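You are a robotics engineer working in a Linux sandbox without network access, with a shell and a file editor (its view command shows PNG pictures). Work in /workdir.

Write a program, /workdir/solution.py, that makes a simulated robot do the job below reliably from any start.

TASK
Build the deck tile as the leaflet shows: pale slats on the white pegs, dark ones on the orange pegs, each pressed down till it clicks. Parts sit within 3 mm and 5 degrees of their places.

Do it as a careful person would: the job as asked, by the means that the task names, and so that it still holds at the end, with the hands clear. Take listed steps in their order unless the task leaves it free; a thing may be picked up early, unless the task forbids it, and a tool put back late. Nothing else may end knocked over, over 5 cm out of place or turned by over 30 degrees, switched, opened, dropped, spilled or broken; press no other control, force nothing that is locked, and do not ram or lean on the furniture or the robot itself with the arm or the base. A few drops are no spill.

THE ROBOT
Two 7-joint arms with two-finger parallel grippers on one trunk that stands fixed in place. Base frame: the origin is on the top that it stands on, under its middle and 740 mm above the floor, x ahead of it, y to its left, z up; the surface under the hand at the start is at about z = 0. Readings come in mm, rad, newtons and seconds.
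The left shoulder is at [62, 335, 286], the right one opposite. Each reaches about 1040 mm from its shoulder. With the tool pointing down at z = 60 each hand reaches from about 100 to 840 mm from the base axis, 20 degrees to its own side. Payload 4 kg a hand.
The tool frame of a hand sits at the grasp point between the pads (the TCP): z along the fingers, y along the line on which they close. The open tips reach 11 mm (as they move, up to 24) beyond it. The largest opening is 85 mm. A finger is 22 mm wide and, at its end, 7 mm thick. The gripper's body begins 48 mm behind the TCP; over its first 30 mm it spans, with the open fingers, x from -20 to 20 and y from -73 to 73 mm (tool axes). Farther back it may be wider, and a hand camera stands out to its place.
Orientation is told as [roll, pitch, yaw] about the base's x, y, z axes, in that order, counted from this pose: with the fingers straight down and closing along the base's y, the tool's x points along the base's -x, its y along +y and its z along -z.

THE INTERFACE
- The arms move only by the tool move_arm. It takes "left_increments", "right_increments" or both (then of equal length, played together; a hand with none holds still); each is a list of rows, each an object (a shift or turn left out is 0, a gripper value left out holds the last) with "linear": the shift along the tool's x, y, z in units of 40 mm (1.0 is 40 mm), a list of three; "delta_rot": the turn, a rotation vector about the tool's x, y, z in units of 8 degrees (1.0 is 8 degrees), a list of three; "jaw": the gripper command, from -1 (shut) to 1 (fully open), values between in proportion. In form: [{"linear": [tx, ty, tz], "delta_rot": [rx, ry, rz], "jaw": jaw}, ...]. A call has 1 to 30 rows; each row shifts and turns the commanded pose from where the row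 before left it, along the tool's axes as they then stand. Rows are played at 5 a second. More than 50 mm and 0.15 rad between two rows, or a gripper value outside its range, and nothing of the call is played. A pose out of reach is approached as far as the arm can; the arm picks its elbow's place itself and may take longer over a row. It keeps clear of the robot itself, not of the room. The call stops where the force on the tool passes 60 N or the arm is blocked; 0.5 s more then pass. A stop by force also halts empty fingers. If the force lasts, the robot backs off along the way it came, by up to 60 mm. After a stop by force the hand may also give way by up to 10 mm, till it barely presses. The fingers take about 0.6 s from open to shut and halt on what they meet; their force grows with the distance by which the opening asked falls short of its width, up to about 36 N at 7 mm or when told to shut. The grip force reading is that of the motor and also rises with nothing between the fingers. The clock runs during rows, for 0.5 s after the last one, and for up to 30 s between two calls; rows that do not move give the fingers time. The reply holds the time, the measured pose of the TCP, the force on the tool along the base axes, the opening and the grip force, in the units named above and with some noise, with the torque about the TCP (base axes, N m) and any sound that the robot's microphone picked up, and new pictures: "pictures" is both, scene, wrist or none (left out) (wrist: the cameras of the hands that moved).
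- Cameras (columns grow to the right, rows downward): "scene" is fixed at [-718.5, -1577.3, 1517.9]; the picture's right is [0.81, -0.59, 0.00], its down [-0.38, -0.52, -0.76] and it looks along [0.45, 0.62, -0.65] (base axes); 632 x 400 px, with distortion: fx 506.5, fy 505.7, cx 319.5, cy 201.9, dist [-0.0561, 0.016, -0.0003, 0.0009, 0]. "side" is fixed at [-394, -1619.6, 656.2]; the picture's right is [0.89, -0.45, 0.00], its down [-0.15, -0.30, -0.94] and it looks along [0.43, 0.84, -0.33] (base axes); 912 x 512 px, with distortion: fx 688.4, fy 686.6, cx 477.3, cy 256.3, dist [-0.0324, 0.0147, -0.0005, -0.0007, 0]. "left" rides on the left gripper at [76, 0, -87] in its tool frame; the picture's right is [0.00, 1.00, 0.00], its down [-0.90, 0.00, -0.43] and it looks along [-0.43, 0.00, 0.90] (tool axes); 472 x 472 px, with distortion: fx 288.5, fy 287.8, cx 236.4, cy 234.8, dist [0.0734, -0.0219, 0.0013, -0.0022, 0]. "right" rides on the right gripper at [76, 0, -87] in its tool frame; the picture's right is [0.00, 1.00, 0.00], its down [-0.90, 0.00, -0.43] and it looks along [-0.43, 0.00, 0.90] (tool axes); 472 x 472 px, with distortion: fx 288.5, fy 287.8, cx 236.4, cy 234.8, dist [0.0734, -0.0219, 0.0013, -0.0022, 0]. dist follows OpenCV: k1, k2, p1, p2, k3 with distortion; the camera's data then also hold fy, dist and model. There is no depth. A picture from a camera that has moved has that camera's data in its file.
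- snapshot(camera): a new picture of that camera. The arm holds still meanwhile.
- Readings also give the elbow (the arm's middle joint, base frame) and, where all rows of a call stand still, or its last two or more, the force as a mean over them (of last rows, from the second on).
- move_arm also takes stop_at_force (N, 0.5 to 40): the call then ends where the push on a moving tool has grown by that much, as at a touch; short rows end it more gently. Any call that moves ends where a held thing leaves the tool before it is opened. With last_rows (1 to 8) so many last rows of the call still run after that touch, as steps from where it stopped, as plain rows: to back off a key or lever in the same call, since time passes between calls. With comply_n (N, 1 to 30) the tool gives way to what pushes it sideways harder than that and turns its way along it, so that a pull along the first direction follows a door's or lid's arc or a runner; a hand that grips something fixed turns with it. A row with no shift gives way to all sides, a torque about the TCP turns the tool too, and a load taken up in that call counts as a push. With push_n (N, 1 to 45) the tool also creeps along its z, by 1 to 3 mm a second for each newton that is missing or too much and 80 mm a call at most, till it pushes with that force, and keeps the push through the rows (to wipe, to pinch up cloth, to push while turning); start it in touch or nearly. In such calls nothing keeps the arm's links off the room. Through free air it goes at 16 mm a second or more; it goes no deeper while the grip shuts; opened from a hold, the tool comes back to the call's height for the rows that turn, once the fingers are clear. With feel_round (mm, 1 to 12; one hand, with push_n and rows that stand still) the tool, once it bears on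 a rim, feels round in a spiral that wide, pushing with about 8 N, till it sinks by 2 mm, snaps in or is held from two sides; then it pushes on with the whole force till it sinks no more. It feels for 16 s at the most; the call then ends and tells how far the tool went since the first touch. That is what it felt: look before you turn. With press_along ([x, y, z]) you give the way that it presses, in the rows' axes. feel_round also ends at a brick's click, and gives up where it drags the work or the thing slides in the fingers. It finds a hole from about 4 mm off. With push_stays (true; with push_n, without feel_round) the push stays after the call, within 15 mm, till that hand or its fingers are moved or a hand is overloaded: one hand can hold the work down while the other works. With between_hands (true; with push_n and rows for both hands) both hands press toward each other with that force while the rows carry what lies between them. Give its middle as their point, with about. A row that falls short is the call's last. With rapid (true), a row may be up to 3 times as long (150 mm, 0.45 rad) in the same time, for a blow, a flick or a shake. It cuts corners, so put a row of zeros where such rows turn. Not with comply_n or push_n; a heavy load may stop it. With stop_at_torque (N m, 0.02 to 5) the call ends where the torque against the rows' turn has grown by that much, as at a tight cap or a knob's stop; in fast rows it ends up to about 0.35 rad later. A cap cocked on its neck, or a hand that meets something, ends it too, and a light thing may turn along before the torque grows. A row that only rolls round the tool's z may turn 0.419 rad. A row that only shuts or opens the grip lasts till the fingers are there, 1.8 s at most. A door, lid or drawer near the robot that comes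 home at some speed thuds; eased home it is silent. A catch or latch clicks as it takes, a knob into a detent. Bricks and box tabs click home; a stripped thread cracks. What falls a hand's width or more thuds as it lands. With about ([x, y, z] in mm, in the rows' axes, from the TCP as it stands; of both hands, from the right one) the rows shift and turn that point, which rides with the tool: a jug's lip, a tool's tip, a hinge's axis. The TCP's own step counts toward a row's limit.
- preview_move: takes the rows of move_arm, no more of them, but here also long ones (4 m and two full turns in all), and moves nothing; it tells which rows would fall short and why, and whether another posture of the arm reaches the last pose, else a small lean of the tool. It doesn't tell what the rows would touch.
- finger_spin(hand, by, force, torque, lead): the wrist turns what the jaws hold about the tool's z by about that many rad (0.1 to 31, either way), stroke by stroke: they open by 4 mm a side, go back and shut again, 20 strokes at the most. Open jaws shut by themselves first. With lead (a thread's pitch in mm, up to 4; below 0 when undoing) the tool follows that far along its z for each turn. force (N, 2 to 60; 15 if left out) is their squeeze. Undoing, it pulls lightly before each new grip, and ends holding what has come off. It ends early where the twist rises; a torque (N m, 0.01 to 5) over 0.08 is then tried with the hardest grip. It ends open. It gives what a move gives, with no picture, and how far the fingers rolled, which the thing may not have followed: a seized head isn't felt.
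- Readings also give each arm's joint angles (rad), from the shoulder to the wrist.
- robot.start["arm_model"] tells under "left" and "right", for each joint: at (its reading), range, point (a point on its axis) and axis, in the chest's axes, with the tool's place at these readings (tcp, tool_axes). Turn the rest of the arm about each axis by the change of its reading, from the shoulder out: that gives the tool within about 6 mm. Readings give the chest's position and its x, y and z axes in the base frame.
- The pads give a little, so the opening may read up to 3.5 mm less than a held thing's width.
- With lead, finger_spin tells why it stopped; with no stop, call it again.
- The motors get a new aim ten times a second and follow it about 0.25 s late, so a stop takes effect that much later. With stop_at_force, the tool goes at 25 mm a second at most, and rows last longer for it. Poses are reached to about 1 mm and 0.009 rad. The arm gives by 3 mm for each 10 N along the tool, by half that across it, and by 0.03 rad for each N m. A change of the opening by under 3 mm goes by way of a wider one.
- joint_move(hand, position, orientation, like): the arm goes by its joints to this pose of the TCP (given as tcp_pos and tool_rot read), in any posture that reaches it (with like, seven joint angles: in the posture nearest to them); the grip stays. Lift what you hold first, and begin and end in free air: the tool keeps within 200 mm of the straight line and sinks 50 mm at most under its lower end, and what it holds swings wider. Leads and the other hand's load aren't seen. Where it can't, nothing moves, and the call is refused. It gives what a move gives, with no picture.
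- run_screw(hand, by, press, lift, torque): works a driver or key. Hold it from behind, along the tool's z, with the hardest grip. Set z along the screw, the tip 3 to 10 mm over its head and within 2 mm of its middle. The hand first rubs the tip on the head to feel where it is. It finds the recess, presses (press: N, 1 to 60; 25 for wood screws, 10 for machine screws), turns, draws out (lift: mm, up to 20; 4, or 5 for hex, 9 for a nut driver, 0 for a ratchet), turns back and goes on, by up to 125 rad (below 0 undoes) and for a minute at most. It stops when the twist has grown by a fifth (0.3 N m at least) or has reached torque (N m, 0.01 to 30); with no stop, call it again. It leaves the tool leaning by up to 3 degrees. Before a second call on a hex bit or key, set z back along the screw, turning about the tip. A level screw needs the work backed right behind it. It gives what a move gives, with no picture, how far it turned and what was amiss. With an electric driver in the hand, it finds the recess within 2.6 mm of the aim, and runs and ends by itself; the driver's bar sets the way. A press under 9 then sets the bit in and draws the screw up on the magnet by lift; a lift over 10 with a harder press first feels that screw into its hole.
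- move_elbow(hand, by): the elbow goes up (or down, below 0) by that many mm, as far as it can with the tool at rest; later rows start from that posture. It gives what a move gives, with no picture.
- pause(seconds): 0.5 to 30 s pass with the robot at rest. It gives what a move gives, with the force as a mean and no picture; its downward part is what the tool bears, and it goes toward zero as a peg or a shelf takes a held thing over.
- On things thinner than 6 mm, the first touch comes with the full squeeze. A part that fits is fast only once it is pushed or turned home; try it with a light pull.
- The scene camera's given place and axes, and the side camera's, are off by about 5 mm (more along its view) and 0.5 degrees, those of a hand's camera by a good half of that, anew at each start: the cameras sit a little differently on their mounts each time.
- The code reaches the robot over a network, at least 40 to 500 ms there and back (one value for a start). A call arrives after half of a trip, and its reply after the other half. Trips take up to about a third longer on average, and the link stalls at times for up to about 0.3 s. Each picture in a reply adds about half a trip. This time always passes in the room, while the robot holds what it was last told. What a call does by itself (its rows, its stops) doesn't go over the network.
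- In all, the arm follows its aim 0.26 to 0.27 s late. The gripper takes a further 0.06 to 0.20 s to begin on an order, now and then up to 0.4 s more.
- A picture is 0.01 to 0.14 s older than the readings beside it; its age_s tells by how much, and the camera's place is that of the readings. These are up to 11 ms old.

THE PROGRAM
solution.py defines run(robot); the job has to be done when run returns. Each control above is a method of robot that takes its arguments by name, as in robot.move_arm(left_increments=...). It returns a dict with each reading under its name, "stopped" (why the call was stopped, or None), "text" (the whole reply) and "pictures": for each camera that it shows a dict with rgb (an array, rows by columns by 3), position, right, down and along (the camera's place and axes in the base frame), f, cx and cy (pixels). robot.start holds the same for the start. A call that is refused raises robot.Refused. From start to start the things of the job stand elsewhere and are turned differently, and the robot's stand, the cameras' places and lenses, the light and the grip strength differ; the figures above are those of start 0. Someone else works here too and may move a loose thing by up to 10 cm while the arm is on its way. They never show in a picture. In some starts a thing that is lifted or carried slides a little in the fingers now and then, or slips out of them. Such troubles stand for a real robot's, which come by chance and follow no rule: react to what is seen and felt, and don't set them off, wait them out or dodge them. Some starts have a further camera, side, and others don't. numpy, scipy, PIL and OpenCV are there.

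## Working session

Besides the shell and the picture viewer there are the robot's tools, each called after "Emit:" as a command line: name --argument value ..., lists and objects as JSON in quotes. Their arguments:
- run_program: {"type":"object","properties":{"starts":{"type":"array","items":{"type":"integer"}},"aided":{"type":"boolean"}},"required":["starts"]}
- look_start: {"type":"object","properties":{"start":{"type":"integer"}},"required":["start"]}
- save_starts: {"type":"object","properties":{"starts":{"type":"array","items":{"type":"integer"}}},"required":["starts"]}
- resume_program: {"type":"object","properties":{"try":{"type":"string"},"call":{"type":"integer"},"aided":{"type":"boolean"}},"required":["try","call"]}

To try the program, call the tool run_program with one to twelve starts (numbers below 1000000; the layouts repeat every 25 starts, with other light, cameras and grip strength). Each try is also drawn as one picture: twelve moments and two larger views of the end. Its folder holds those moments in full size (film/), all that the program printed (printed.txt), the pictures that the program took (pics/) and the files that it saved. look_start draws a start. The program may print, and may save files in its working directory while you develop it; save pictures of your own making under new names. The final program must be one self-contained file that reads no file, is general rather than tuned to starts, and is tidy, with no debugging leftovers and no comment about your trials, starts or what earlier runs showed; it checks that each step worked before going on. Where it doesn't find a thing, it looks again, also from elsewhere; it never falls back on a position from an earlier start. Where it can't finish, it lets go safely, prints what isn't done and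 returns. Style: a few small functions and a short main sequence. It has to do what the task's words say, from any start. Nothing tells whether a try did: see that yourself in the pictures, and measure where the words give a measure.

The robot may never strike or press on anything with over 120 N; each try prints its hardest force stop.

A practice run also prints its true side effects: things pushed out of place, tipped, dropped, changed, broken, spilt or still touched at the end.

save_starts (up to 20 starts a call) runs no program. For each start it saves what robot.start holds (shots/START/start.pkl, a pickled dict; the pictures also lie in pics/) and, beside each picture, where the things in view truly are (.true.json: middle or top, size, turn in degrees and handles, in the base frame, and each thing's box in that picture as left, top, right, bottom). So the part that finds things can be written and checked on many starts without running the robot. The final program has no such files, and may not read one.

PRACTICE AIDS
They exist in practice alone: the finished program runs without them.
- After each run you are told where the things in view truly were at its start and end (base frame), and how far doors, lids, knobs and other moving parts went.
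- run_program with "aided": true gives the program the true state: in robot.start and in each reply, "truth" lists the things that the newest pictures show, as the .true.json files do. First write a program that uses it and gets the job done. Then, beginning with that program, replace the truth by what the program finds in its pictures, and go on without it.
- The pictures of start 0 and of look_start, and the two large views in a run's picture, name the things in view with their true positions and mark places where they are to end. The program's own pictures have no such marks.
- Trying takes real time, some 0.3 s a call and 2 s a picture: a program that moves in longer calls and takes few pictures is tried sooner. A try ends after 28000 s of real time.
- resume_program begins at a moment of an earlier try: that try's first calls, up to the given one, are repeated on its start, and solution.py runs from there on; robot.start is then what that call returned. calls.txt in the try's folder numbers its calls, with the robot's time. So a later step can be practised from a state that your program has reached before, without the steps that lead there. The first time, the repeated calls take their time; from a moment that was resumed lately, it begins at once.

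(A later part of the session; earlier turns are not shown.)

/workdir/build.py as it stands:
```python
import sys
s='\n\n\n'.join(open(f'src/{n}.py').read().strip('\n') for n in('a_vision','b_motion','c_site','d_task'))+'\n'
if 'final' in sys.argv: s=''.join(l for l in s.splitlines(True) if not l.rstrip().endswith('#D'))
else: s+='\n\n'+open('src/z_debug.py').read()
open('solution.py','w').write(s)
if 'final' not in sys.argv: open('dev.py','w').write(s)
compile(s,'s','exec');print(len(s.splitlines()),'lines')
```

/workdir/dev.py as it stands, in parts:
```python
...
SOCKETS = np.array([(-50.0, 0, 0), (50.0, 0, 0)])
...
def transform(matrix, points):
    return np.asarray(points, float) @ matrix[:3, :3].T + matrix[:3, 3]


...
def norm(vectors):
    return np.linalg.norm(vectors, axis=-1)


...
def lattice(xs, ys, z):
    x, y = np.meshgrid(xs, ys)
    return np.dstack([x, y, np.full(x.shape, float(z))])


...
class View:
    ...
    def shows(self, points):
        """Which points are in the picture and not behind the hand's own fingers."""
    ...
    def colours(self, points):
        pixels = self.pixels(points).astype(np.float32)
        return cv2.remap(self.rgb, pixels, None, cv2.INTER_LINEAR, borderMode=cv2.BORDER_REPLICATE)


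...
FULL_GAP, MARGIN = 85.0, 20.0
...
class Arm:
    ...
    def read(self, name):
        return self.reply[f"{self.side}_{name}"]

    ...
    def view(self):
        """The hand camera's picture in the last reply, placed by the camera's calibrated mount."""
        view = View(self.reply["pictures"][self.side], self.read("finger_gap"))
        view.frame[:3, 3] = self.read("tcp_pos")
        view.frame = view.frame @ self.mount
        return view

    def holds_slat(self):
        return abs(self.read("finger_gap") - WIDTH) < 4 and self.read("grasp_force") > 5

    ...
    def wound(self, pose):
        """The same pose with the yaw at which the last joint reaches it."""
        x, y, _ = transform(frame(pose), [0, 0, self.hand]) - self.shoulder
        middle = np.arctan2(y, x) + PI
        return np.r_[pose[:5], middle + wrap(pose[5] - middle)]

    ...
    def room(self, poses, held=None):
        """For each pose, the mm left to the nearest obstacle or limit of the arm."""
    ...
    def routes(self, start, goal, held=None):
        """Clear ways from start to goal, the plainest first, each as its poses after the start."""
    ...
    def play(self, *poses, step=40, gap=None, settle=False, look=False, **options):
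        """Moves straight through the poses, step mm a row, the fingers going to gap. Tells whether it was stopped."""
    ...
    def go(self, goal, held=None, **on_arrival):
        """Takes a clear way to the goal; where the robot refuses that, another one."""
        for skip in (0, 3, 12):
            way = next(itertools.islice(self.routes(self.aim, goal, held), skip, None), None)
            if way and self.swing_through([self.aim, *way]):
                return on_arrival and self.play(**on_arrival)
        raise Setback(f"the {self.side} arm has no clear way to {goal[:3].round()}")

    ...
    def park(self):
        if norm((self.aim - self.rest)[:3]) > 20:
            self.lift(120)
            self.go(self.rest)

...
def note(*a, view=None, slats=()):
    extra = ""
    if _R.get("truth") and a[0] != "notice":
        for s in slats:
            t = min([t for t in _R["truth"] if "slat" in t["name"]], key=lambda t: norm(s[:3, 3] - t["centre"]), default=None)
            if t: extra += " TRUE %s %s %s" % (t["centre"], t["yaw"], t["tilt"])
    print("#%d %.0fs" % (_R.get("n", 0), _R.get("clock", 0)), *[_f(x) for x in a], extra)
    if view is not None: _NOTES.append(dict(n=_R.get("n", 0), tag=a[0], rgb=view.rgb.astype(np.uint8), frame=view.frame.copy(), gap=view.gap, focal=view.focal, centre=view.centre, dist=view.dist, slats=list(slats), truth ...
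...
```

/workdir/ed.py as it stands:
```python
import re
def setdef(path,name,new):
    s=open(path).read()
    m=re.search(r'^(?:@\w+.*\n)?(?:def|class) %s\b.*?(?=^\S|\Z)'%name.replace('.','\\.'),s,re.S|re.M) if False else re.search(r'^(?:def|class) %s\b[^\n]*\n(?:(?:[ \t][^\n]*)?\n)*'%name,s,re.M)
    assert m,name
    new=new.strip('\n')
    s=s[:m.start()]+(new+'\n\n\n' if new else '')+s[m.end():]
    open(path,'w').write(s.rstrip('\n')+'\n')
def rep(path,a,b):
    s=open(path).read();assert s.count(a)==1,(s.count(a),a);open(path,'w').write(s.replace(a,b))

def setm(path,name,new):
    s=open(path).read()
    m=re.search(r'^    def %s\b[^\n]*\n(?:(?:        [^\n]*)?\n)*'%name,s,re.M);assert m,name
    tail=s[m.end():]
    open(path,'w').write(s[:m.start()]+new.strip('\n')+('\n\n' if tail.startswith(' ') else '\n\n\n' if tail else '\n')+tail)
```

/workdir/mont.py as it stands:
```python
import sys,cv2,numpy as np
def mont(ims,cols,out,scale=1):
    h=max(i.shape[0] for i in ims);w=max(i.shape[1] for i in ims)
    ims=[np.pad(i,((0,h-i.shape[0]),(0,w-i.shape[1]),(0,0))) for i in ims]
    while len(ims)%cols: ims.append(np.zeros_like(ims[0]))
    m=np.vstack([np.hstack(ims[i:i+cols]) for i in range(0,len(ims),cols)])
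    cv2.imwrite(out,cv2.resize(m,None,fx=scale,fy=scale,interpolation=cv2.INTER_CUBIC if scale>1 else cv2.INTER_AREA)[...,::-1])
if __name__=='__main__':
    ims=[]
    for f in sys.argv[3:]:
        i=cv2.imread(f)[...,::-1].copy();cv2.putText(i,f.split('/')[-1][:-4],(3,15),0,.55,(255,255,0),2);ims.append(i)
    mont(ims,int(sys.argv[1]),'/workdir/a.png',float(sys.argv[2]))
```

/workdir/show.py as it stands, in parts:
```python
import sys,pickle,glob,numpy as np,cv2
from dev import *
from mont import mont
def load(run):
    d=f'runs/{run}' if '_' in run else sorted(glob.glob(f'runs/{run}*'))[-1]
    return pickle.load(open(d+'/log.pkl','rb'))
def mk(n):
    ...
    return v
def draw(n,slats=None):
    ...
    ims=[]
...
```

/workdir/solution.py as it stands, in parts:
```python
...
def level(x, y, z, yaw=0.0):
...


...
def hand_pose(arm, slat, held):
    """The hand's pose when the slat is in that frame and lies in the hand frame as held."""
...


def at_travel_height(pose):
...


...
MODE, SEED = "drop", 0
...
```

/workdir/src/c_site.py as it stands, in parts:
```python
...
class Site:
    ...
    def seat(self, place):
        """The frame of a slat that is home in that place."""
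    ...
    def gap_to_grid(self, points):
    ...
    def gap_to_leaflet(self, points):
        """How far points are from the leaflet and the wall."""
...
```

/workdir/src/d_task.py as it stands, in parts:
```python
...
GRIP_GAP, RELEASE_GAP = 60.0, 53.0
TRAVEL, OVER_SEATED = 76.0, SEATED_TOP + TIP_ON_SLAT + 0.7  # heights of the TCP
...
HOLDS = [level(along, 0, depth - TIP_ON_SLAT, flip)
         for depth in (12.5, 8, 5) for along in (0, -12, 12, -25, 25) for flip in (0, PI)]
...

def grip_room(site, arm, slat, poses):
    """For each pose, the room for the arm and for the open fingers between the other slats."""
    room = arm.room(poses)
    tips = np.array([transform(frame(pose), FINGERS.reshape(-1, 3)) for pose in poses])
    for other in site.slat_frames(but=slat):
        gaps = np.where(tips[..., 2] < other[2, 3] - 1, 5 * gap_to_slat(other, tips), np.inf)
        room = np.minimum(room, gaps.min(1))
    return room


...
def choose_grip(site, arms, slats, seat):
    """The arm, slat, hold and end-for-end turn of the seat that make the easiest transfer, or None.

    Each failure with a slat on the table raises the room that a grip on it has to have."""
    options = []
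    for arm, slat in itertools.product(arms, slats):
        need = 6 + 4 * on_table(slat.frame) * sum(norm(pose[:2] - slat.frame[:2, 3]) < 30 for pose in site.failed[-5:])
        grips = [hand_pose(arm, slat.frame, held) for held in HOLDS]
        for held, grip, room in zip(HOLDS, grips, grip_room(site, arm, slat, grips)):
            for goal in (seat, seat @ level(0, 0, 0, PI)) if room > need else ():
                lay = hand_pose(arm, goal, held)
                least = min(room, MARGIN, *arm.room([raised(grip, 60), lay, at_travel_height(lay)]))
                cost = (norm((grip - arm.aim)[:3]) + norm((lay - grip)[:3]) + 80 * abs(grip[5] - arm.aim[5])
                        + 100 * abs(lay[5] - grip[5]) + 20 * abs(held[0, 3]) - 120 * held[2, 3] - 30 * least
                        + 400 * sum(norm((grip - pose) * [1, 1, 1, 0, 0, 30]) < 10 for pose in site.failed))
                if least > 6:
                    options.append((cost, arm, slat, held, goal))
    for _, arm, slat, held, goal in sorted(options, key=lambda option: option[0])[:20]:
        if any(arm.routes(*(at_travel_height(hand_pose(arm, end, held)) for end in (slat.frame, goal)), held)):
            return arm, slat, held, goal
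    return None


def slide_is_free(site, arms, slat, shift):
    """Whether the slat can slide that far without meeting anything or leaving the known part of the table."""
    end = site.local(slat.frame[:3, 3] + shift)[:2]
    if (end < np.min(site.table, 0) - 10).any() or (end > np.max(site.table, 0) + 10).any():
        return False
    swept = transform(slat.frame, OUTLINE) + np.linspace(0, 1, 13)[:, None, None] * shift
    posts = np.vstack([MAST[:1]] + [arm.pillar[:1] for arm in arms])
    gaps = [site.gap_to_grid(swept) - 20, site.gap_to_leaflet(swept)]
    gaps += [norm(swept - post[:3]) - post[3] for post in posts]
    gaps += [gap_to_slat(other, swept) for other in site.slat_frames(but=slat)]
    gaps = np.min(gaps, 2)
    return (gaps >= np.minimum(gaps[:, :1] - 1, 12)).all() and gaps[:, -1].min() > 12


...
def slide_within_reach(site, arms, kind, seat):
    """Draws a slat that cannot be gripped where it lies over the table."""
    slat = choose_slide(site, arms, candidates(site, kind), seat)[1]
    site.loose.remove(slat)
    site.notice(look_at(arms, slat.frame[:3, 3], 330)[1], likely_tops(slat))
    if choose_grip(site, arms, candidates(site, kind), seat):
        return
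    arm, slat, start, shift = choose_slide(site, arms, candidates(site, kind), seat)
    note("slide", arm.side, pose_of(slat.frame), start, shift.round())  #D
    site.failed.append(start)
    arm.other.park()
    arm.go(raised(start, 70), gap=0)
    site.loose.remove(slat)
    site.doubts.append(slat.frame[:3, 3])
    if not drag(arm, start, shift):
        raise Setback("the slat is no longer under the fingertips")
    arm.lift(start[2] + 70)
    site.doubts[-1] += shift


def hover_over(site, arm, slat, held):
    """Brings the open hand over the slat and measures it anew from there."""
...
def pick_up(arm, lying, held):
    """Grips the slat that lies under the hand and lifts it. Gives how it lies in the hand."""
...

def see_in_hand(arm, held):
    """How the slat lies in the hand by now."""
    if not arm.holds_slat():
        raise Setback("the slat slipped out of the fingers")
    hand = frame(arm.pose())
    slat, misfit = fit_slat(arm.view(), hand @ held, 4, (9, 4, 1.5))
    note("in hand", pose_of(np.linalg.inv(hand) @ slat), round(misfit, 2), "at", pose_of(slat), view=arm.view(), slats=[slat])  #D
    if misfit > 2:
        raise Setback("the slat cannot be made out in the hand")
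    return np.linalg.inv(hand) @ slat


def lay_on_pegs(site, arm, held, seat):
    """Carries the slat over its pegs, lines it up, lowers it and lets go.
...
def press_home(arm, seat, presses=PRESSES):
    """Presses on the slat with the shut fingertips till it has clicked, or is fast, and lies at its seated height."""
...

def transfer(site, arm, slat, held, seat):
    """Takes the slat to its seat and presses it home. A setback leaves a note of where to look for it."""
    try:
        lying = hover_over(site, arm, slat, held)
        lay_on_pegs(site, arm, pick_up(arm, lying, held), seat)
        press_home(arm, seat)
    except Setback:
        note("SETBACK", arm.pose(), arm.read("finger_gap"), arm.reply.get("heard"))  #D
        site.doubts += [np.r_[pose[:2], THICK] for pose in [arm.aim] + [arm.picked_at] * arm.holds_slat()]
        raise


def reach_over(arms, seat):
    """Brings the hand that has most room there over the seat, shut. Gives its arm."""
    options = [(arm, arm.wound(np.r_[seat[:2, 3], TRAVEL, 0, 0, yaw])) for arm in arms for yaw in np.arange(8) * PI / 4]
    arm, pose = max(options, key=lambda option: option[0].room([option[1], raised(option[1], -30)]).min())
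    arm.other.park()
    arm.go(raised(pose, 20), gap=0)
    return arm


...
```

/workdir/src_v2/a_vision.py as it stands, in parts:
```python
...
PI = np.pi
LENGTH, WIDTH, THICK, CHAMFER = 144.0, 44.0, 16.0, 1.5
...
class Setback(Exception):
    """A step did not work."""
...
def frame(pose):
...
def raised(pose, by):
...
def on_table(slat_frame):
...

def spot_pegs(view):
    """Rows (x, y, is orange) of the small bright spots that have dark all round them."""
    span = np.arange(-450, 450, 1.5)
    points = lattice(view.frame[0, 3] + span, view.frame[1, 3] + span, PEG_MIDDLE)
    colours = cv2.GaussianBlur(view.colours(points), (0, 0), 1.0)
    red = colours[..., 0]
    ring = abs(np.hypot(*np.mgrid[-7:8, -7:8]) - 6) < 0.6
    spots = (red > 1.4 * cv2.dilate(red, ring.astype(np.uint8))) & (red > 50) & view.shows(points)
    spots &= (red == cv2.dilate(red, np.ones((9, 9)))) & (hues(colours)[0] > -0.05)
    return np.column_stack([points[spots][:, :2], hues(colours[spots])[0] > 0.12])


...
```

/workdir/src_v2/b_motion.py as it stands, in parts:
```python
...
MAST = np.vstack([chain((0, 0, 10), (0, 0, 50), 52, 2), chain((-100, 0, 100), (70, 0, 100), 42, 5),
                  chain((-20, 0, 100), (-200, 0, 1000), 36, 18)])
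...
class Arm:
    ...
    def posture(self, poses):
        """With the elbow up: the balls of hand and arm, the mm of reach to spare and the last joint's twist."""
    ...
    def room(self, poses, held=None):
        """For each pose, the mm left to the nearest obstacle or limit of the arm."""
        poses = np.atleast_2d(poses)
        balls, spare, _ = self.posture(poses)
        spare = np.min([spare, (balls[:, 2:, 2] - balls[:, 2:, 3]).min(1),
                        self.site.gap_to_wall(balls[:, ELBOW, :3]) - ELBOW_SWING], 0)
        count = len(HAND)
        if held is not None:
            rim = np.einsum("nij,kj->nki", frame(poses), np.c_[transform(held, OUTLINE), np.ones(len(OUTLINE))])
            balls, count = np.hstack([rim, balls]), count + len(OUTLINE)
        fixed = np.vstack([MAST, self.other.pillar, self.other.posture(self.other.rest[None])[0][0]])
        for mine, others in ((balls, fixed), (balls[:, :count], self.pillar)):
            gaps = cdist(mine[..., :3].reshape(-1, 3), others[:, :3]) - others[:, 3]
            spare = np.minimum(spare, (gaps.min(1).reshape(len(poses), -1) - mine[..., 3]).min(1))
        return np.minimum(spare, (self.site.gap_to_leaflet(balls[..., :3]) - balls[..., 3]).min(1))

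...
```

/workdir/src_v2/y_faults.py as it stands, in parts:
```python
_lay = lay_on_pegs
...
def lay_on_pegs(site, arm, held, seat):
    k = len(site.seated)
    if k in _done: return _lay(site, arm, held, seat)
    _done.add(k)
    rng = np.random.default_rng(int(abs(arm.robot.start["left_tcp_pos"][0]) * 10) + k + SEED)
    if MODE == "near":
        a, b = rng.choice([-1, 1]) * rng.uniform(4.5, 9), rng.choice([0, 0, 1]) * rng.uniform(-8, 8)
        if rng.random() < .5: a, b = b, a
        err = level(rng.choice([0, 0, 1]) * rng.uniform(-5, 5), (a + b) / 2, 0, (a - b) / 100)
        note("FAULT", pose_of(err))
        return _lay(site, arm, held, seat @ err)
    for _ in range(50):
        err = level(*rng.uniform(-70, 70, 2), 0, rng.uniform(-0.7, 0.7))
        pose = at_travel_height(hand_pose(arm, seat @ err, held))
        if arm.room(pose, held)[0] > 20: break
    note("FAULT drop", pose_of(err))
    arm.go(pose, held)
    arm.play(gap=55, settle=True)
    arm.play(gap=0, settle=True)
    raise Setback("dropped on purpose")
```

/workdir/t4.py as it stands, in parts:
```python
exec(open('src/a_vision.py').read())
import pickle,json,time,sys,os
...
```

```bash
cd /workdir && grep -v '^$' runs/017_start9/printed.txt | sed -n '/FAULT/,$p' | cut -c1-170 | head -8; echo; grep -v '^$' runs/017_start16/printed.txt | tac | sed '/FAULT/q' | tac | cut -c1-190 | uniq -c | head -20;  for s in 14 19; do echo == $s; grep -v '^$' runs/017_start$s/printed.txt | grep -E '^(Slat|Done|Not|Try|Search|With|CRASH|cpu)|HEARD|STOPPED|REFUSED' | grep -v purpose| cut -c1-110 | uniq -c | head -20; done
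```

```text
#48 129s FAULT drop [18.4 24.0 0.0|0.0 0.0 29.8] 
#51 135s SETBACK [399.6 108.7 75.7|-0.2 -0.1 120.0] 0.00 None 
Slat 1: dropped on purpose.
#54 141s notice [-170.  255.] ((p [210.8 357.4 16.6|0.0 0.2 28.1]) (p [259.0 254.0 16.2|0.1 -0.1 7.5]) (p [440.1 145.0 35.2|5.5 3.3 115.2])) 
#56 146s notice [-170.  255.] ((p [442.0 146.0 32.0|10.2 1.1 115.8])) 
#58 150s at grip left [443.6 147.3 42.1|10.2 1.3 115.8] [-0.2 -0.5 -11.5|0.1 -0.9 0.3] 0.42  TRUE [441.0, 146.0, 22.0] -64.0 166
#63 158s in hand [-0.3 0.0 -12.4|2.4 -1.4 0.4] 0.30 at [424.2 90.8 63.4|2.5 -1.5 90.8]  TRUE [424.0, 91.0, 55.0] -89.0 176
#64 160s in hand [-0.2 -0.1 -12.2|3.5 -1.3 0.4] 0.14 at [424.9 89.7 42.3|0.9 0.1 90.0]  TRUE [425.0, 90.0, 34.0] -90.0 179

      1 #83 192s FAULT drop [-12.1 -2.3 0.0|0.0 0.0 -8.3] 
      1 #87 202s SETBACK [426.9 -70.7 76.5|0.0 0.2 261.5] 0.00 None 
      1 Slat 2: dropped on purpose.
      1 #90 208s notice [-200.  225.] ((d [390.3 -361.1 15.0|0.3 -0.1 3.0]) (p [480.4 -77.2 30.3|-5.9 3.4 87.6])) 
     11 Slat 2: no loose slat can be gripped or slid within reach.
      1 Not done: slat 2 could not be fitted; 11 of the 12 slats are not fitted.
      1 cpu 7
== 14
      1 Slat 8: the slat is not between the fingers.
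      1 Done: all 12 slats are clicked home.
      1 cpu 52
== 19
      1 Slat 4: something lies in the slat's way.
      1 Slat 10: the slat is no longer where it was.
      3 Slat 10: the slat is not between the fingers.
      1 Done: all 12 slats are clicked home.
      1 cpu 81
```

```bash
cd /workdir && cat t11.py | head -30; cat > t16.py <<'E'
from show import *
import os
def depth(view,slat):
    out=[]
    for s in SOCKETS:
        P=transform(slat,s+lattice(np.arange(-10,10.1),np.arange(-10,10.1),0))
        r=view.colours(P)[...,0];out.append(np.percentile(r,2)/np.median(r) if view.shows(P).all() else np.nan)
    return out
A={};
for d in sorted(sum([glob.glob(f'runs/{a}*') for a in sys.argv[1:]],[])):
    L,N=load(os.path.basename(d))
    for n in N:
        if n['tag']!='at grip' or not n['truth']: continue
        s=n['slats'][0];t=min([t for t in n['truth'] if 'slat' in t['name']],key=lambda t:norm(s[:3,3]-t['centre']))
        A.setdefault((t['name'][:4],t['tilt']>90),[]).append(depth(mk(n),s))
for k,v in A.items():
    v=np.array(v);print(k,len(v),'nan',np.isnan(v).sum(),'min-of-two',np.nanpercentile(np.nanmin(v,1),[0,1,50,100]).round(2),'max-of-two',np.nanpercentile(np.nanmax(v,1),[0,1,50,100]).round(2))
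E
python3 t16.py 010 011 013 014 015 016 017 2>&1 | tail
```

```text
from show import *
import json,time,os
from multiprocessing import Pool
np.set_printoptions(suppress=True,linewidth=200,precision=0)
class R: pass
def one(k):
    r=R();r.start=pickle.load(open(f'shots/{k}/start.pkl','rb'))
    T={}
    for f in glob.glob(f'shots/{k}/pics/*.true.json'):
        for t in json.load(open(f))['things']: T[(t['name'],tuple(t['centre']))]=t
    T=list(T.values());site=Site()
    arms=l,rr=Arm(r,'left',site),Arm(r,'right',site);l.other,rr.other=rr,l
    g=[t for t in T if t['name']=='tile grid'][0];lf=[t for t in T if t['name']=='leaflet'][0]
    site.grid=max([level(*g['centre'][:2],0,np.radians(g['yaw'])+q*PI/2) for q in range(4)],key=lambda m:transform(np.linalg.inv(m),lf['centre'])[0])
    y=site.local(lf['centre'])[1];site.leaflet=(y-215,y+215)
    site.loose=[Slat(t['name'][:4],level(*t['centre'][:2],16,np.radians(t['yaw']+90*(t['name'][0]=='d')))) for t in T if 'slat' in t['name']]
    site.table+=[site.local(s.frame[:3,3])[:2] for s in site.loose]
    out=f'{k} n={len(site.loose)} '
    for a in arms:
        a.choose_rest();out+=f'{a.rest[:3]} room {a.room(a.rest)[0]:.0f} route {next(a.routes(a.aim,a.rest),None) is not None} ';a.aim=a.rest.copy()
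    out+=f'rooms {[round(a.room(a.rest)[0]) for a in arms]} '
    t0=time.process_time()
    for p in PLACES:
        seat=site.seat(p)
        for i in range(4):
            c=choose_grip(site,arms,candidates(site,p.kind),seat)
            if c:
                site.loose.remove(c[1]);out+=c[0].side[0]+('' if c[2][2,3]==-9.5 else '*');c[0].aim=c[4][-1];c[0].other.aim=c[0].other.rest.copy()
                if next(c[0].routes(c[0].aim+[0,0,50,0,0,0],c[0].rest),None) is None: out+=f'(nopark {c[0].aim} {c[0].aim[5]:.2f} {c[0].room(c[0].aim+[0,0,50,0,0,0])})'
                break
('pale', False) 318 nan 0 min-of-two [0.31 0.67 0.94 0.99] max-of-two [0.84 0.91 0.97 1.  ]
('dark', False) 263 nan 0 min-of-two [0.66 0.76 0.91 0.97] max-of-two [0.79 0.86 0.95 0.98]
('pale', True) 9 nan 0 min-of-two [0.06 0.06 0.09 0.13] max-of-two [0.08 0.08 0.12 0.15]
```

```bash
cd /workdir && python3 - <<'E'
from ed import *
rep('src/a_vision.py','''def spot_pegs(view):''','''def shows_sockets(view, slat):
    """Whether the slat's two sockets are seen, as they are when it lies upside down."""
    patch = lattice(np.arange(-10, 11), np.arange(-10, 11), 0)
    reds = [view.colours(transform(slat, socket + patch))[..., 0] for socket in SOCKETS]
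    return all(np.percentile(red, 2) < 0.6 * np.median(red) for red in reds)


def spot_pegs(view):''')
rep('src/d_task.py','''    gaps = [site.gap_to_grid(swept) - 20, site.gap_to_leaflet(swept)]
''','''    gaps = [site.gap_to_leaflet(swept)] + ([site.gap_to_grid(swept) - 20] if on_table(slat.frame) else [])
''')
rep('src/d_task.py','"""Draws a slat that cannot be gripped where it lies over the table."""','"""Draws a slat that cannot be gripped where it lies to where it can."""')
rep('src/d_task.py','''def see_in_hand(arm, held):''','''def turn_over(site, giver, held):
    """Passes an upside-down slat to the other hand, which takes it by its top, to set it down on the grid."""
    taker, aside = giver.other, np.array([0, 100 * giver.outward, 0, 0, 0, 0])
    offers = np.array([[x, 0, z, giver.outward * PI / 2, 0, PI] for z in (300, 400, 500) for x in (400, 330, 470)])
    grips = np.array([np.r_[transform(frame(offer), [np.copysign(30, held[0, 3]), 0, 2 * held[2, 3] - THICK]),
                            -offer[3], 0, PI] for offer in offers])
    rooms = [giver.room(offers, held), giver.room(offers + aside), taker.room(grips), taker.room(grips - aside)]
    best = np.argmax(np.minimum(np.min(rooms, 0), MARGIN))
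    note("turn over", offers[best], grips[best], np.min(rooms, 0).round())  #D
    taker.go(grips[best] - aside, gap=GRIP_GAP, settle=True)
    giver.go(offers[best], held, settle=True)
    taker.play(grips[best], step=5, stop_at_force=5)
    taker.play(gap=0, settle=True)
    taker.picked_at = roomiest([taker], np.r_[site.grid[:2, 3], OVER_SEATED])[1]
    spare, away = (giver, aside) if taker.holds_slat() else (taker, -aside)
    spare.play(gap=GRIP_GAP, settle=True)
    spare.play(spare.aim + away, step=20)
    spare.park()


def see_in_hand(arm, held):''')
rep('src/d_task.py','''def grip_room(site, arm, slat, poses):''','''def roomiest(arms, point):
    """The arm and the upright pose that have the most room at the point and over it."""
    options = [(arm, arm.wound(np.r_[point, 0, 0, yaw])) for arm in arms for yaw in np.arange(8) * PI / 4]
    return max(options, key=lambda option: option[0].room([option[1], raised(option[1], 30)]).min())


def grip_room(site, arm, slat, poses):''')
setdef('src/d_task.py','reach_over','''
def reach_over(arms, seat):
    """Brings the hand that has most room there over the seat, shut. Gives its arm."""
    arm, pose = roomiest(arms, np.r_[seat[:2, 3], OVER_SEATED])
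    arm.other.park()
    arm.go(raised(pose, 50), gap=0)
    return arm
''')
setdef('src/d_task.py','transfer','''
def transfer(site, arm, slat, held, seat):
    """Takes the slat to its seat and presses it home. A setback leaves a note of where to look for it."""
    try:
        lying = hover_over(site, arm, slat, held)
        if shows_sockets(arm.view(), lying):
            turn_over(site, arm, pick_up(arm, lying, held))
            raise Setback("the slat lay upside down")
        lay_on_pegs(site, arm, pick_up(arm, lying, held), seat)
        press_home(arm, seat)
    except Setback:
        note("SETBACK", arm.pose(), arm.read("finger_gap"), arm.reply.get("heard"))  #D
        poses = [arm.aim] + [holder.picked_at for holder in (arm, arm.other) if holder.holds_slat()]
        site.doubts += [np.r_[pose[:2], THICK] for pose in poses]
        raise
''')
E
python3 build.py; cat > t17.py <<'E'
src=open('t11.py').read().split("    t0=time")[0]
exec(src+'''
    out=f'{k} ';held=HOLDS[0]
    for giver in arms:
        taker, aside = giver.other, np.array([0, 100 * giver.outward, 0, 0, 0, 0])
        offers = np.array([[x, 0, z, giver.outward * PI / 2, 0, PI] for z in (300, 400, 500) for x in (400, 330, 470)])
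        grips = np.array([np.r_[transform(frame(offer), [np.copysign(30, held[0, 3]), 0, 2 * held[2, 3] - THICK]),-offer[3], 0, PI] for offer in offers])
        rooms = [giver.room(offers, held), giver.room(offers + aside), taker.room(grips), taker.room(grips - aside)]
        best = np.argmax(np.minimum(np.min(rooms, 0), MARGIN))
        g=raised(roomiest([giver],np.r_[site.grid[:2,3],OVER_SEATED])[1],30);t=raised(roomiest([taker],np.r_[site.grid[:2,3],OVER_SEATED])[1],30)
        out+=f'{offers[best][:3]} {np.min(rooms,0)[best]:.0f} {giver.room(g)[0]:.0f} '+str([len(next(a.routes(s,e,h),[])) for a,s,e,h in((taker,taker.rest,grips[best]-aside,None),(giver,g,offers[best],held),(giver,offers[best]+aside,giver.rest,None),(taker,grips[best],t,held))])
    return out
''')
with Pool(2) as p:
    for o in p.imap(one,range(25)): print(o)
E
python3 t17.py
```

```text
1229 lines
0 [400.   0. 300.] 66 105 [2, 1, 2, 2][400.   0. 300.] 66 105 [2, 1, 2, 1]
1 [400.   0. 300.] 66 105 [2, 1, 2, 2][400.   0. 300.] 66 105 [2, 1, 2, 1]
2 [400.   0. 300.] 66 76 [2, 1, 2, 2][400.   0. 300.] 66 87 [2, 1, 2, 1]
3 [400.   0. 300.] 66 105 [2, 1, 2, 2][400.   0. 300.] 66 95 [2, 1, 2, 1]
4 [400.   0. 300.] 66 105 [2, 1, 2, 2][400.   0. 300.] 66 95 [2, 1, 2, 1]
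5 [400.   0. 300.] 66 76 [2, 1, 2, 2][400.   0. 300.] 66 87 [2, 1, 2, 1]
6 [400.   0. 300.] 66 105 [2, 1, 2, 2][400.   0. 300.] 66 105 [2, 1, 2, 1]
7 [400.   0. 300.] 66 102 [2, 1, 2, 1][400.   0. 300.] 66 96 [2, 2, 2, 1]
8 [400.   0. 500.] -13 68 [2, 2, 2, 2][400.   0. 500.] -47 105 [2, 1, 2, 1]
9 [400.   0. 300.] 66 105 [2, 1, 2, 2][400.   0. 300.] 66 105 [2, 1, 2, 1]
10 [400.   0. 300.] 66 76 [2, 1, 2, 2][400.   0. 300.] 66 87 [2, 1, 2, 1]
11 [400.   0. 300.] 66 105 [2, 1, 2, 2][400.   0. 300.] 66 105 [2, 1, 2, 1]
12 [400.   0. 300.] 65 105 [2, 1, 2, 2][400.   0. 300.] 65 95 [2, 1, 2, 1]
13 [400.   0. 300.] 66 105 [2, 1, 2, 2][400.   0. 300.] 66 105 [2, 1, 2, 1]
14 [400.   0. 300.] 66 76 [2, 1, 2, 2][400.   0. 300.] 66 87 [2, 1, 2, 1]
15 [400.   0. 300.] 66 76 [2, 1, 2, 2][400.   0. 300.] 66 87 [2, 1, 2, 1]
16 [400.   0. 300.] 65 105 [2, 1, 2, 2][400.   0. 300.] 65 80 [2, 2, 2, 1]
17 [400.   0. 300.] 66 105 [2, 1, 2, 2][400.   0. 300.] 66 105 [2, 1, 2, 1]
18 [400.   0. 300.] 66 102 [2, 1, 2, 1][400.   0. 300.] 66 96 [2, 2, 2, 1]
19 [400.   0. 300.] 66 105 [2, 1, 2, 2][400.   0. 300.] 66 95 [2, 1, 2, 1]
20 [400.   0. 300.] 66 76 [2, 1, 2, 2][400.   0. 300.] 66 87 [2, 1, 2, 1]
21 [400.   0. 300.] 66 105 [2, 1, 2, 2][400.   0. 300.] 66 105 [2, 1, 2, 1]
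22 [400.   0. 300.] 66 105 [2, 1, 2, 2][400.   0. 300.] 66 105 [2, 1, 2, 1]
23 [400.   0. 300.] 66 76 [2, 1, 2, 2][400.   0. 300.] 66 87 [2, 1, 2, 1]
24 [400.   0. 300.] 66 105 [2, 1, 2, 2][400.   0. 300.] 66 95 [2, 1, 2, 1]
```

```bash
cd /workdir && python3 - <<'E'
from ed import *
setdef('src/d_task.py','turn_over','''
def turn_over(site, giver, held):
    """Passes an upside-down slat to the other hand, which takes it by its top, to set it down on the grid."""
    taker, aside = giver.other, np.array([0, 100 * giver.outward, 0, 0, 0, 0])
    giver.go(giver.rest, held)
    for y, z in itertools.product((0, -150, 150), (300, 450)):
        offer = np.array([400, y, z, giver.outward * PI / 2, 0, PI])
        point = transform(frame(offer), [np.copysign(30, held[0, 3]), 0, 2 * held[2, 3] - THICK])
        grip = np.r_[point, -offer[3], 0, PI]
        if min(*giver.room([offer, offer + aside], held), *taker.room([grip, grip - aside])) > MARGIN:
            break
    else:
        raise Setback("there is no room to turn the slat over")
    note("turn over", offer, grip)  #D
    giver.go(offer, held, settle=True)
    taker.go(grip - aside, gap=GRIP_GAP, settle=True)
    taker.play(grip, step=5, stop_at_force=5)
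    taker.play(gap=0, settle=True)
    taker.picked_at = roomiest([taker], np.r_[site.grid[:2, 3], OVER_SEATED])[1]
    spare, away = (giver, aside) if taker.holds_slat() else (taker, -aside)
    spare.play(gap=GRIP_GAP, settle=True)
    spare.play(spare.aim + away, step=20)
    spare.park()
''')
rep('src/b_motion.py','''        fixed = np.vstack([MAST, self.other.pillar, self.other.posture(self.other.rest[None])[0][0]])
''','''        waiting = self.other.aim if self.other.holds_slat() else self.other.rest
        fixed = np.vstack([MAST, self.other.pillar, self.other.posture(waiting[None])[0][0]])
''')
E
python3 build.py; cat > t17.py <<'E'
src=open('t11.py').read().split("    t0=time")[0]
exec(src+'''
    out=f'{k} ';held=HOLDS[0]
    for giver in arms:
        for a in arms: a.holds_slat=lambda:False;a.aim=a.rest.copy()
        taker, aside = giver.other, np.array([0, 100 * giver.outward, 0, 0, 0, 0])
        for y, z in itertools.product((0, -150, 150), (300, 450)):
            offer = np.array([400, y, z, giver.outward * PI / 2, 0, PI])
            point = transform(frame(offer), [np.copysign(30, held[0, 3]), 0, 2 * held[2, 3] - THICK])
            grip = np.r_[point, -offer[3], 0, PI]
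            m=min(*giver.room([offer, offer + aside], held), *taker.room([grip, grip - aside]))
            if m > MARGIN: break
        t=raised(roomiest([taker],np.r_[site.grid[:2,3],OVER_SEATED])[1],30)
        f=lambda a,s,e,h:[p[:3] for p in next(a.routes(s,e,h),[0*s,0*s])[:-1]]
        o=[f(giver,giver.rest,offer,held)];giver.aim=offer;giver.holds_slat=lambda:True
        o+=[f(taker,taker.rest,grip-aside,None)];taker.aim=grip;taker.holds_slat=lambda:True;giver.holds_slat=lambda:False
        o+=[f(giver,offer+aside,giver.rest,None),f(taker,grip,t,held)]
        out+=f'{offer[:3]} {m:.0f} '+str(o).replace('array','').replace(' ','')
    return out
''')
with Pool(2) as p:
    for o in p.imap(one,[0,2,3,7,8,16]): print(o)
E
python3 t17.py
```

```text
1234 lines
0 [400.   0. 300.] 66 [[([382.,466.,400.])],[([382.,-466.,400.])],[([382.,466.,400.])],[([431.,-76.,300.])]][400.   0. 300.] 66 [[([382.,-466.,400.])],[([382.,466.,400.])],[([382.,-466.,400.])],[]]
2 [400.   0. 300.] 66 [[([382.,466.,400.])],[([382.,-466.,400.])],[([382.,466.,400.])],[([374.,-7.,300.])]][400.   0. 300.] 66 [[([382.,-466.,400.])],[([382.,466.,400.])],[([382.,-466.,400.])],[]]
3 [400.   0. 300.] 66 [[([382.,466.,400.])],[([382.,-466.,400.])],[([382.,466.,400.])],[([431.,-76.,300.])]][400.   0. 300.] 66 [[([382.,-466.,400.])],[([382.,466.,400.])],[([382.,-466.,400.])],[]]
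7 [400.   0. 300.] 66 [[([382.,466.,400.])],[([382.,-466.,400.])],[([382.,466.,400.])],[]][400.   0. 300.] 66 [[([382.,-466.,400.])],[([382.,466.,400.])],[([382.,-466.,400.])],[]]
8 [ 400. -150.  300.] 37 [[([474.,155.,400.])],[],[([474.,155.,400.])],[]][ 400. -150.  300.] 37 [[],[([431.,76.,400.])],[],[]]
16 [400.   0. 300.] 65 [[([383.,466.,400.])],[([383.,-466.,400.])],[([383.,466.,400.])],[([475.,-155.,300.])]][400.   0. 300.] 65 [[([383.,-466.,400.])],[([383.,466.,400.])],[([383.,-466.,400.])],[]]
```

```bash
cd /workdir && python3 - <<'E'
from ed import *
rep('src/y_faults.py','''    if MODE == "near":''','''    if MODE == "flip":
        if k in (0, 4, 7, 11):
            note("FAULT flip")
            turn_over(site, arm, held)
            raise Setback("turned on purpose")
        if k != 1: return _lay(site, arm, held, seat)
        arm.go(at_travel_height(hand_pose(arm, site.grid @ level(12, 0, 0) @ np.linalg.inv(site.grid) @ seat, held)), held)
        arm.play(gap=55, settle=True)
        arm.play(gap=0, settle=True)
        raise Setback("dropped on purpose")
    if MODE == "near":''')
E
python3 build.py && (echo 'MODE, SEED = "flip", 0'; cat src/y_faults.py) >> solution.py
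```

```text
1234 lines
```

Emit:
run_program --starts '[16,8,2]' --aided true

```text
start 16: the program ran to its end; ended at 2232 s after 1035 calls; force stops 0; side effects: none; picture: runs/018_start16/film.png
truly, at the start (base frame, mm): pale tile slat middle [377.0, 351.0, 8.0], turned 156.0 degrees; pale tile slat middle [200.0, 117.0, 8.0], turned 152.0 degrees; pale tile slat middle [213.0, 331.0, 8.0], turned 69.0 degrees; pale tile slat middle [370.0, 92.0, 8.0], turned 4.0 degrees; pale tile slat middle [410.0, 170.0, 8.0], turned 3.0 degrees; pale tile slat middle [430.0, 248.0, 8.0], turned 5.0 degrees; dark tile slat middle [193.0, -336.0, 8.0], turned 94.0 degrees; dark tile slat middle [161.0, -476.0, 8.0], turned 76.0 degrees; dark tile slat middle [291.0, -604.0, 8.0], turned 176.0 degrees; dark tile slat middle [389.0, -360.0, 8.0], turned -87.0 degrees; dark tile slat middle [382.0, -453.0, 8.0], turned -98.0 degrees; dark tile slat middle [432.0, -608.0, 8.0], turned -12.0 degrees; leaflet middle [589.0, -120.0, 133.0], turned -92.0 degrees; tile grid middle [300.0, -135.0, 9.0], turned -90.0 degrees
truly, at the end (base frame, mm): pale tile slat middle [175.0, -210.0, 17.0], turned 90.0 degrees; pale tile slat middle [425.0, -60.0, 17.0], turned 90.0 degrees; pale tile slat middle [275.0, -210.0, 17.0], turned 90.0 degrees; pale tile slat middle [375.0, -60.0, 17.0], turned -90.0 degrees; pale tile slat middle [325.0, -60.0, 17.0], turned 90.0 degrees; pale tile slat middle [225.0, -210.0, 17.0], turned -90.0 degrees; dark tile slat middle [375.0, -160.0, 17.0], turned 90.0 degrees; dark tile slat middle [225.0, -110.0, 17.0], turned 90.0 degrees; dark tile slat middle [225.0, -60.0, 17.0], turned -90.0 degrees; dark tile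 slat middle [375.0, -210.0, 17.0], turned -90.0 degrees; dark tile slat middle [375.0, -260.0, 17.0], turned -90.0 degrees; dark tile slat middle [225.0, -10.0, 17.0], turned -90.0 degrees

start 8: the program ran to its end; ended at 290 s after 123 calls; force stops 0; side effects: none; picture: runs/018_start8/film.png
truly, at the start (base frame, mm): pale tile slat middle [240.0, -36.0, 8.0], turned 86.0 degrees; pale tile slat middle [-29.0, 159.0, 8.0], turned 133.0 degrees; pale tile slat middle [298.0, -201.0, 8.0], turned 118.0 degrees; pale tile slat middle [250.0, 146.0, 8.0], turned 83.0 degrees; pale tile slat middle [164.0, 200.0, 8.0], turned 97.0 degrees; pale tile slat middle [89.0, 132.0, 8.0], turned 85.0 degrees; dark tile slat middle [602.0, -247.0, 8.0], turned -2.0 degrees; dark tile slat middle [717.0, -77.0, 8.0], turned -169.0 degrees; dark tile slat middle [863.0, -159.0, 8.0], turned 118.0 degrees; dark tile slat middle [734.0, 123.0, 8.0], turned -3.0 degrees; dark tile slat middle [858.0, 248.0, 8.0], turned -176.0 degrees; dark tile slat middle [978.0, 26.0, 8.0], turned -79.0 degrees; leaflet middle [485.0, 336.0, 133.0], turned 0.0 degrees; tile grid middle [485.0, 50.0, 9.0], turned 0.0 degrees
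truly, at the end (base frame, mm): pale tile slat middle [410.0, 235.0, 22.0], turned 180.0 degrees; pale tile slat middle [-29.0, 159.0, 8.0], turned 133.0 degrees; pale tile slat middle [298.0, -201.0, 8.0], turned 118.0 degrees; pale tile slat middle [411.0, 125.0, 17.0], turned 0.0 degrees; pale tile slat middle [164.0, 200.0, 8.0], turned 97.0 degrees; pale tile slat middle [89.0, 132.0, 8.0], turned 85.0 degrees; dark tile slat middle [602.0, -247.0, 8.0], turned -2.0 degrees; dark tile slat middle [717.0, -77.0, 8.0], turned -169.0 degrees; dark tile slat middle [863.0, -159.0, 8.0], turned 118.0 degrees; dark tile slat middle [734.0, 123.0, 8.0], turned -3.0 degrees; dark tile slat middle [858.0, 248.0, 8.0], turned -176.0 degrees; dark tile slat middle [978.0, 26.0, 8.0], turned -79.0 degrees; leaflet middle [485.0, 336.0, 133.0], turned 0.0 degrees; tile grid middle [486.0, 50.0, 9.0], turned 0.0 degrees

start 2: the program ran to its end; ended at 439 s after 206 calls; force stops 0; side effects: none; picture: runs/018_start2/film.png
truly, at the start (base frame, mm): pale tile slat middle [332.0, 442.0, 8.0], turned -11.0 degrees; pale tile slat middle [149.0, 507.0, 8.0], turned 9.0 degrees; pale tile slat middle [212.0, 699.0, 8.0], turned 90.0 degrees; pale tile slat middle [585.0, 685.0, 8.0], turned -99.0 degrees; pale tile slat middle [547.0, 568.0, 8.0], turned 1.0 degrees; pale tile slat middle [359.0, 638.0, 8.0], turned -73.0 degrees; dark tile slat middle [153.0, -8.0, 8.0], turned -94.0 degrees; dark tile slat middle [165.0, -97.0, 8.0], turned 89.0 degrees; dark tile slat middle [324.0, -217.0, 8.0], turned -165.0 degrees; dark tile slat middle [405.0, -8.0, 8.0], turned -79.0 degrees; dark tile slat middle [505.0, -87.0, 8.0], turned -90.0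 degrees; dark tile slat middle [472.0, -190.0, 8.0], turned 90.0 degrees; tile grid middle [350.0, 215.0, 9.0], turned -90.0 degrees; leaflet middle [634.0, 178.0, 133.0], turned -91.0 degrees
truly, at the end (base frame, mm): pale tile slat middle [426.0, 290.0, 17.0], turned -90.0 degrees; pale tile slat middle [149.0, 507.0, 8.0], turned 9.0 degrees; pale tile slat middle [212.0, 699.0, 8.0], turned 90.0 degrees; pale tile slat middle [585.0, 685.0, 8.0], turned -99.0 degrees; pale tile slat middle [547.0, 568.0, 8.0], turned 1.0 degrees; pale tile slat middle [535.0, 291.0, 22.0], turned -91.0 degrees; dark tile slat middle [153.0, -8.0, 8.0], turned -94.0 degrees; dark tile slat middle [165.0, -97.0, 8.0], turned 89.0 degrees; dark tile slat middle [324.0, -217.0, 8.0], turned -165.0 degrees; dark tile slat middle [405.0, -8.0, 8.0], turned -79.0 degrees; dark tile slat middle [505.0, -87.0, 8.0], turned -90.0 degrees; dark tile slat middle [472.0, -190.0, 8.0], turned 90.0 degrees; long side slat middle [378.0, -775.0, 31.0], turned -90.0 degrees; long side slat middle [326.0, -775.0, 31.0], turned -90.0 degrees; long side slat middle [274.0, -775.0, 31.0], turned -90.0 degrees; handle bar middle [460.0, -775.0, 9.0], turned -89.0 degrees
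```

```bash
cd /workdir && for s in 16 8 2; do echo == $s; grep -v '^$' runs/018_start$s/printed.txt | grep -E '^(Slat|Done|Not|Try|Search|With|CRASH|cpu|The)|HEARD|STOPPED|REFUSED| slide ' | cut -c1-130 | uniq -c | head -32; done;  grep -v '^$' runs/018_start8/printed.txt | grep notice | tail -1;  grep -v '^$' runs/018_start2/printed.txt | grep -A1 'dropped on' | tail -1
```

```text
== 16
      1 #58 148s REFUSED left [395.6 116.6 325.0|78.8 0.0 185.0] [400.0 0.0 300.0|90.0 0.0 180.0] it found no way there; nothing moved 
      1 #59 149s REFUSED left [431.6 75.9 325.0|78.8 0.0 185.0] [400.0 0.0 300.0|90.0 0.0 180.0] it found no way there; nothing moved 
      1 Slat 1: turned on purpose.
      1 #120 278s REFUSED right [395.6 -116.6 325.0|-78.8 0.0 175.0] [400.0 0.0 300.0|-90.0 0.0 180.0] it found no way there; nothing move
      1 #121 280s REFUSED right [431.6 -75.9 325.0|-78.8 0.0 175.0] [400.0 0.0 300.0|-90.0 0.0 180.0] it found no way there; nothing moved
      1 Slat 1: the slat lay upside down.
      1 Slat 2: the slat is no longer where it was.
      1 Slat 2: dropped on purpose.
      1 #213 494s slide right [466.4 -62.1 26.1|-0.5 2.0 94.5] [463.7 -63.9 52.3|0.0 31.5 213.4] [-34. 126.   0.] 
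      1 #316 700s REFUSED left [395.6 116.6 325.0|78.8 0.0 185.0] [400.0 0.0 300.0|90.0 0.0 180.0] it found no way there; nothing moved 
      1 #317 702s REFUSED left [431.6 75.9 325.0|78.8 0.0 185.0] [400.0 0.0 300.0|90.0 0.0 180.0] it found no way there; nothing moved 
      1 Slat 5: turned on purpose.
      1 #374 837s STOPPED stopped (left hand): the held thing left the tool; the commanded pose is now the measured one 
      1 Slat 5: the slat slipped out of the fingers.
      1 #394 876s REFUSED left [395.6 116.6 325.0|78.8 0.0 185.0] [400.0 0.0 300.0|90.0 0.0 180.0] it found no way there; nothing moved 
      1 #395 878s REFUSED left [431.6 75.9 325.0|78.8 0.0 185.0] [400.0 0.0 300.0|90.0 0.0 180.0] it found no way there; nothing moved 
      1 Slat 5: the slat lay upside down.
      1 Slat 7: the slat is no longer where it was.
      1 #571 1247s REFUSED right [395.6 -116.6 325.0|-78.8 0.0 175.0] [400.0 0.0 300.0|-90.0 0.0 180.0] it found no way there; nothing mov
      1 #572 1249s REFUSED right [431.6 -75.9 325.0|-78.8 0.0 175.0] [400.0 0.0 300.0|-90.0 0.0 180.0] it found no way there; nothing move
      1 Slat 8: turned on purpose.
      1 #634 1382s REFUSED right [395.6 -116.6 325.0|-78.8 0.0 175.0] [400.0 0.0 300.0|-90.0 0.0 180.0] it found no way there; nothing mov
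      1 #635 1383s REFUSED right [431.6 -75.9 325.0|-78.8 0.0 175.0] [400.0 0.0 300.0|-90.0 0.0 180.0] it found no way there; nothing move
      1 Slat 8: the slat lay upside down.
      1 Slat 9: the slat is no longer where it was.
      1 #812 1761s slide right [159.3 -476.2 15.4|-0.0 0.9 165.7] [157.4 -473.4 41.5|0.0 -17.2 124.1] [  -0. -130.    0.] 
      1 #837 1812s REFUSED right [395.6 -116.6 325.0|-78.8 0.0 175.0] [400.0 0.0 300.0|-90.0 0.0 180.0] it found no way there; nothing mov
      1 #838 1813s REFUSED right [431.6 -75.9 325.0|-78.8 0.0 175.0] [400.0 0.0 300.0|-90.0 0.0 180.0] it found no way there; nothing move
      1 Slat 12: turned on purpose.
      1 #905 1968s REFUSED right [395.6 -116.6 325.0|-78.8 0.0 175.0] [400.0 0.0 300.0|-90.0 0.0 180.0] it found no way there; nothing mov
      1 #906 1970s REFUSED right [431.6 -75.9 325.0|-78.8 0.0 175.0] [400.0 0.0 300.0|-90.0 0.0 180.0] it found no way there; nothing move
      1 #906 1970s REFUSED right [431.6 -75.9 325.0|-78.8 0.0 175.0] [450.4 71.7 325.0|-78.8 0.0 175.0] it found no way there; nothing mov
== 8
      1 #50 146s STOPPED stopped (left hand): the arm was blocked (upper arm on something outside); the commanded pose is now the measured
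      1 Slat 1: the left arm was stopped: stopped (left hand): the arm was blocked (upper arm on something outside); the commanded pose is
      1 Slat 1: the slat is no longer where it was.
      1 Slat 2: dropped on purpose.
     11 Slat 2: no loose slat can be gripped or slid within reach.
      1 Not done: slat 2 could not be fitted; 11 of the 12 slats are not fitted.
      1 cpu 14
== 2
      1 #54 133s REFUSED left [395.6 116.6 325.0|78.8 0.0 185.0] [400.0 0.0 300.0|90.0 0.0 180.0] it found no way there; nothing moved 
      1 #55 135s REFUSED left [431.4 76.0 325.0|78.8 0.0 185.0] [400.0 0.0 300.0|90.0 0.0 180.0] it found no way there; nothing moved 
      1 Slat 1: turned on purpose.
      1 #115 253s REFUSED left [395.6 116.6 325.0|78.8 0.0 185.0] [400.0 0.0 300.0|90.0 0.0 180.0] it found no way there; nothing moved 
      1 #116 254s REFUSED left [431.4 76.0 325.0|78.8 0.0 185.0] [400.0 0.0 300.0|90.0 0.0 180.0] it found no way there; nothing moved 
      1 Slat 1: the slat lay upside down.
      1 Slat 2: dropped on purpose.
     11 Slat 2: no loose slat can be gripped or slid within reach.
      1 Not done: slat 2 could not be fitted; 11 of the 12 slats are not fitted.
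      1 cpu 15
#121 280s notice [-215.  210.] ((p [89.2 131.6 16.1|0.1 -0.1 84.9]) (p [164.9 200.5 16.7|0.1 -0.2 97.1]) (p [411.5 235.0 29.1|6.4 6.3 0.9])) 
#199 427s notice [-250.  175.] ((p [546.7 569.0 16.3|0.0 -0.1 0.9]) (p [536.1 290.5 22.0|0.1 2.9 88.7])) 
```

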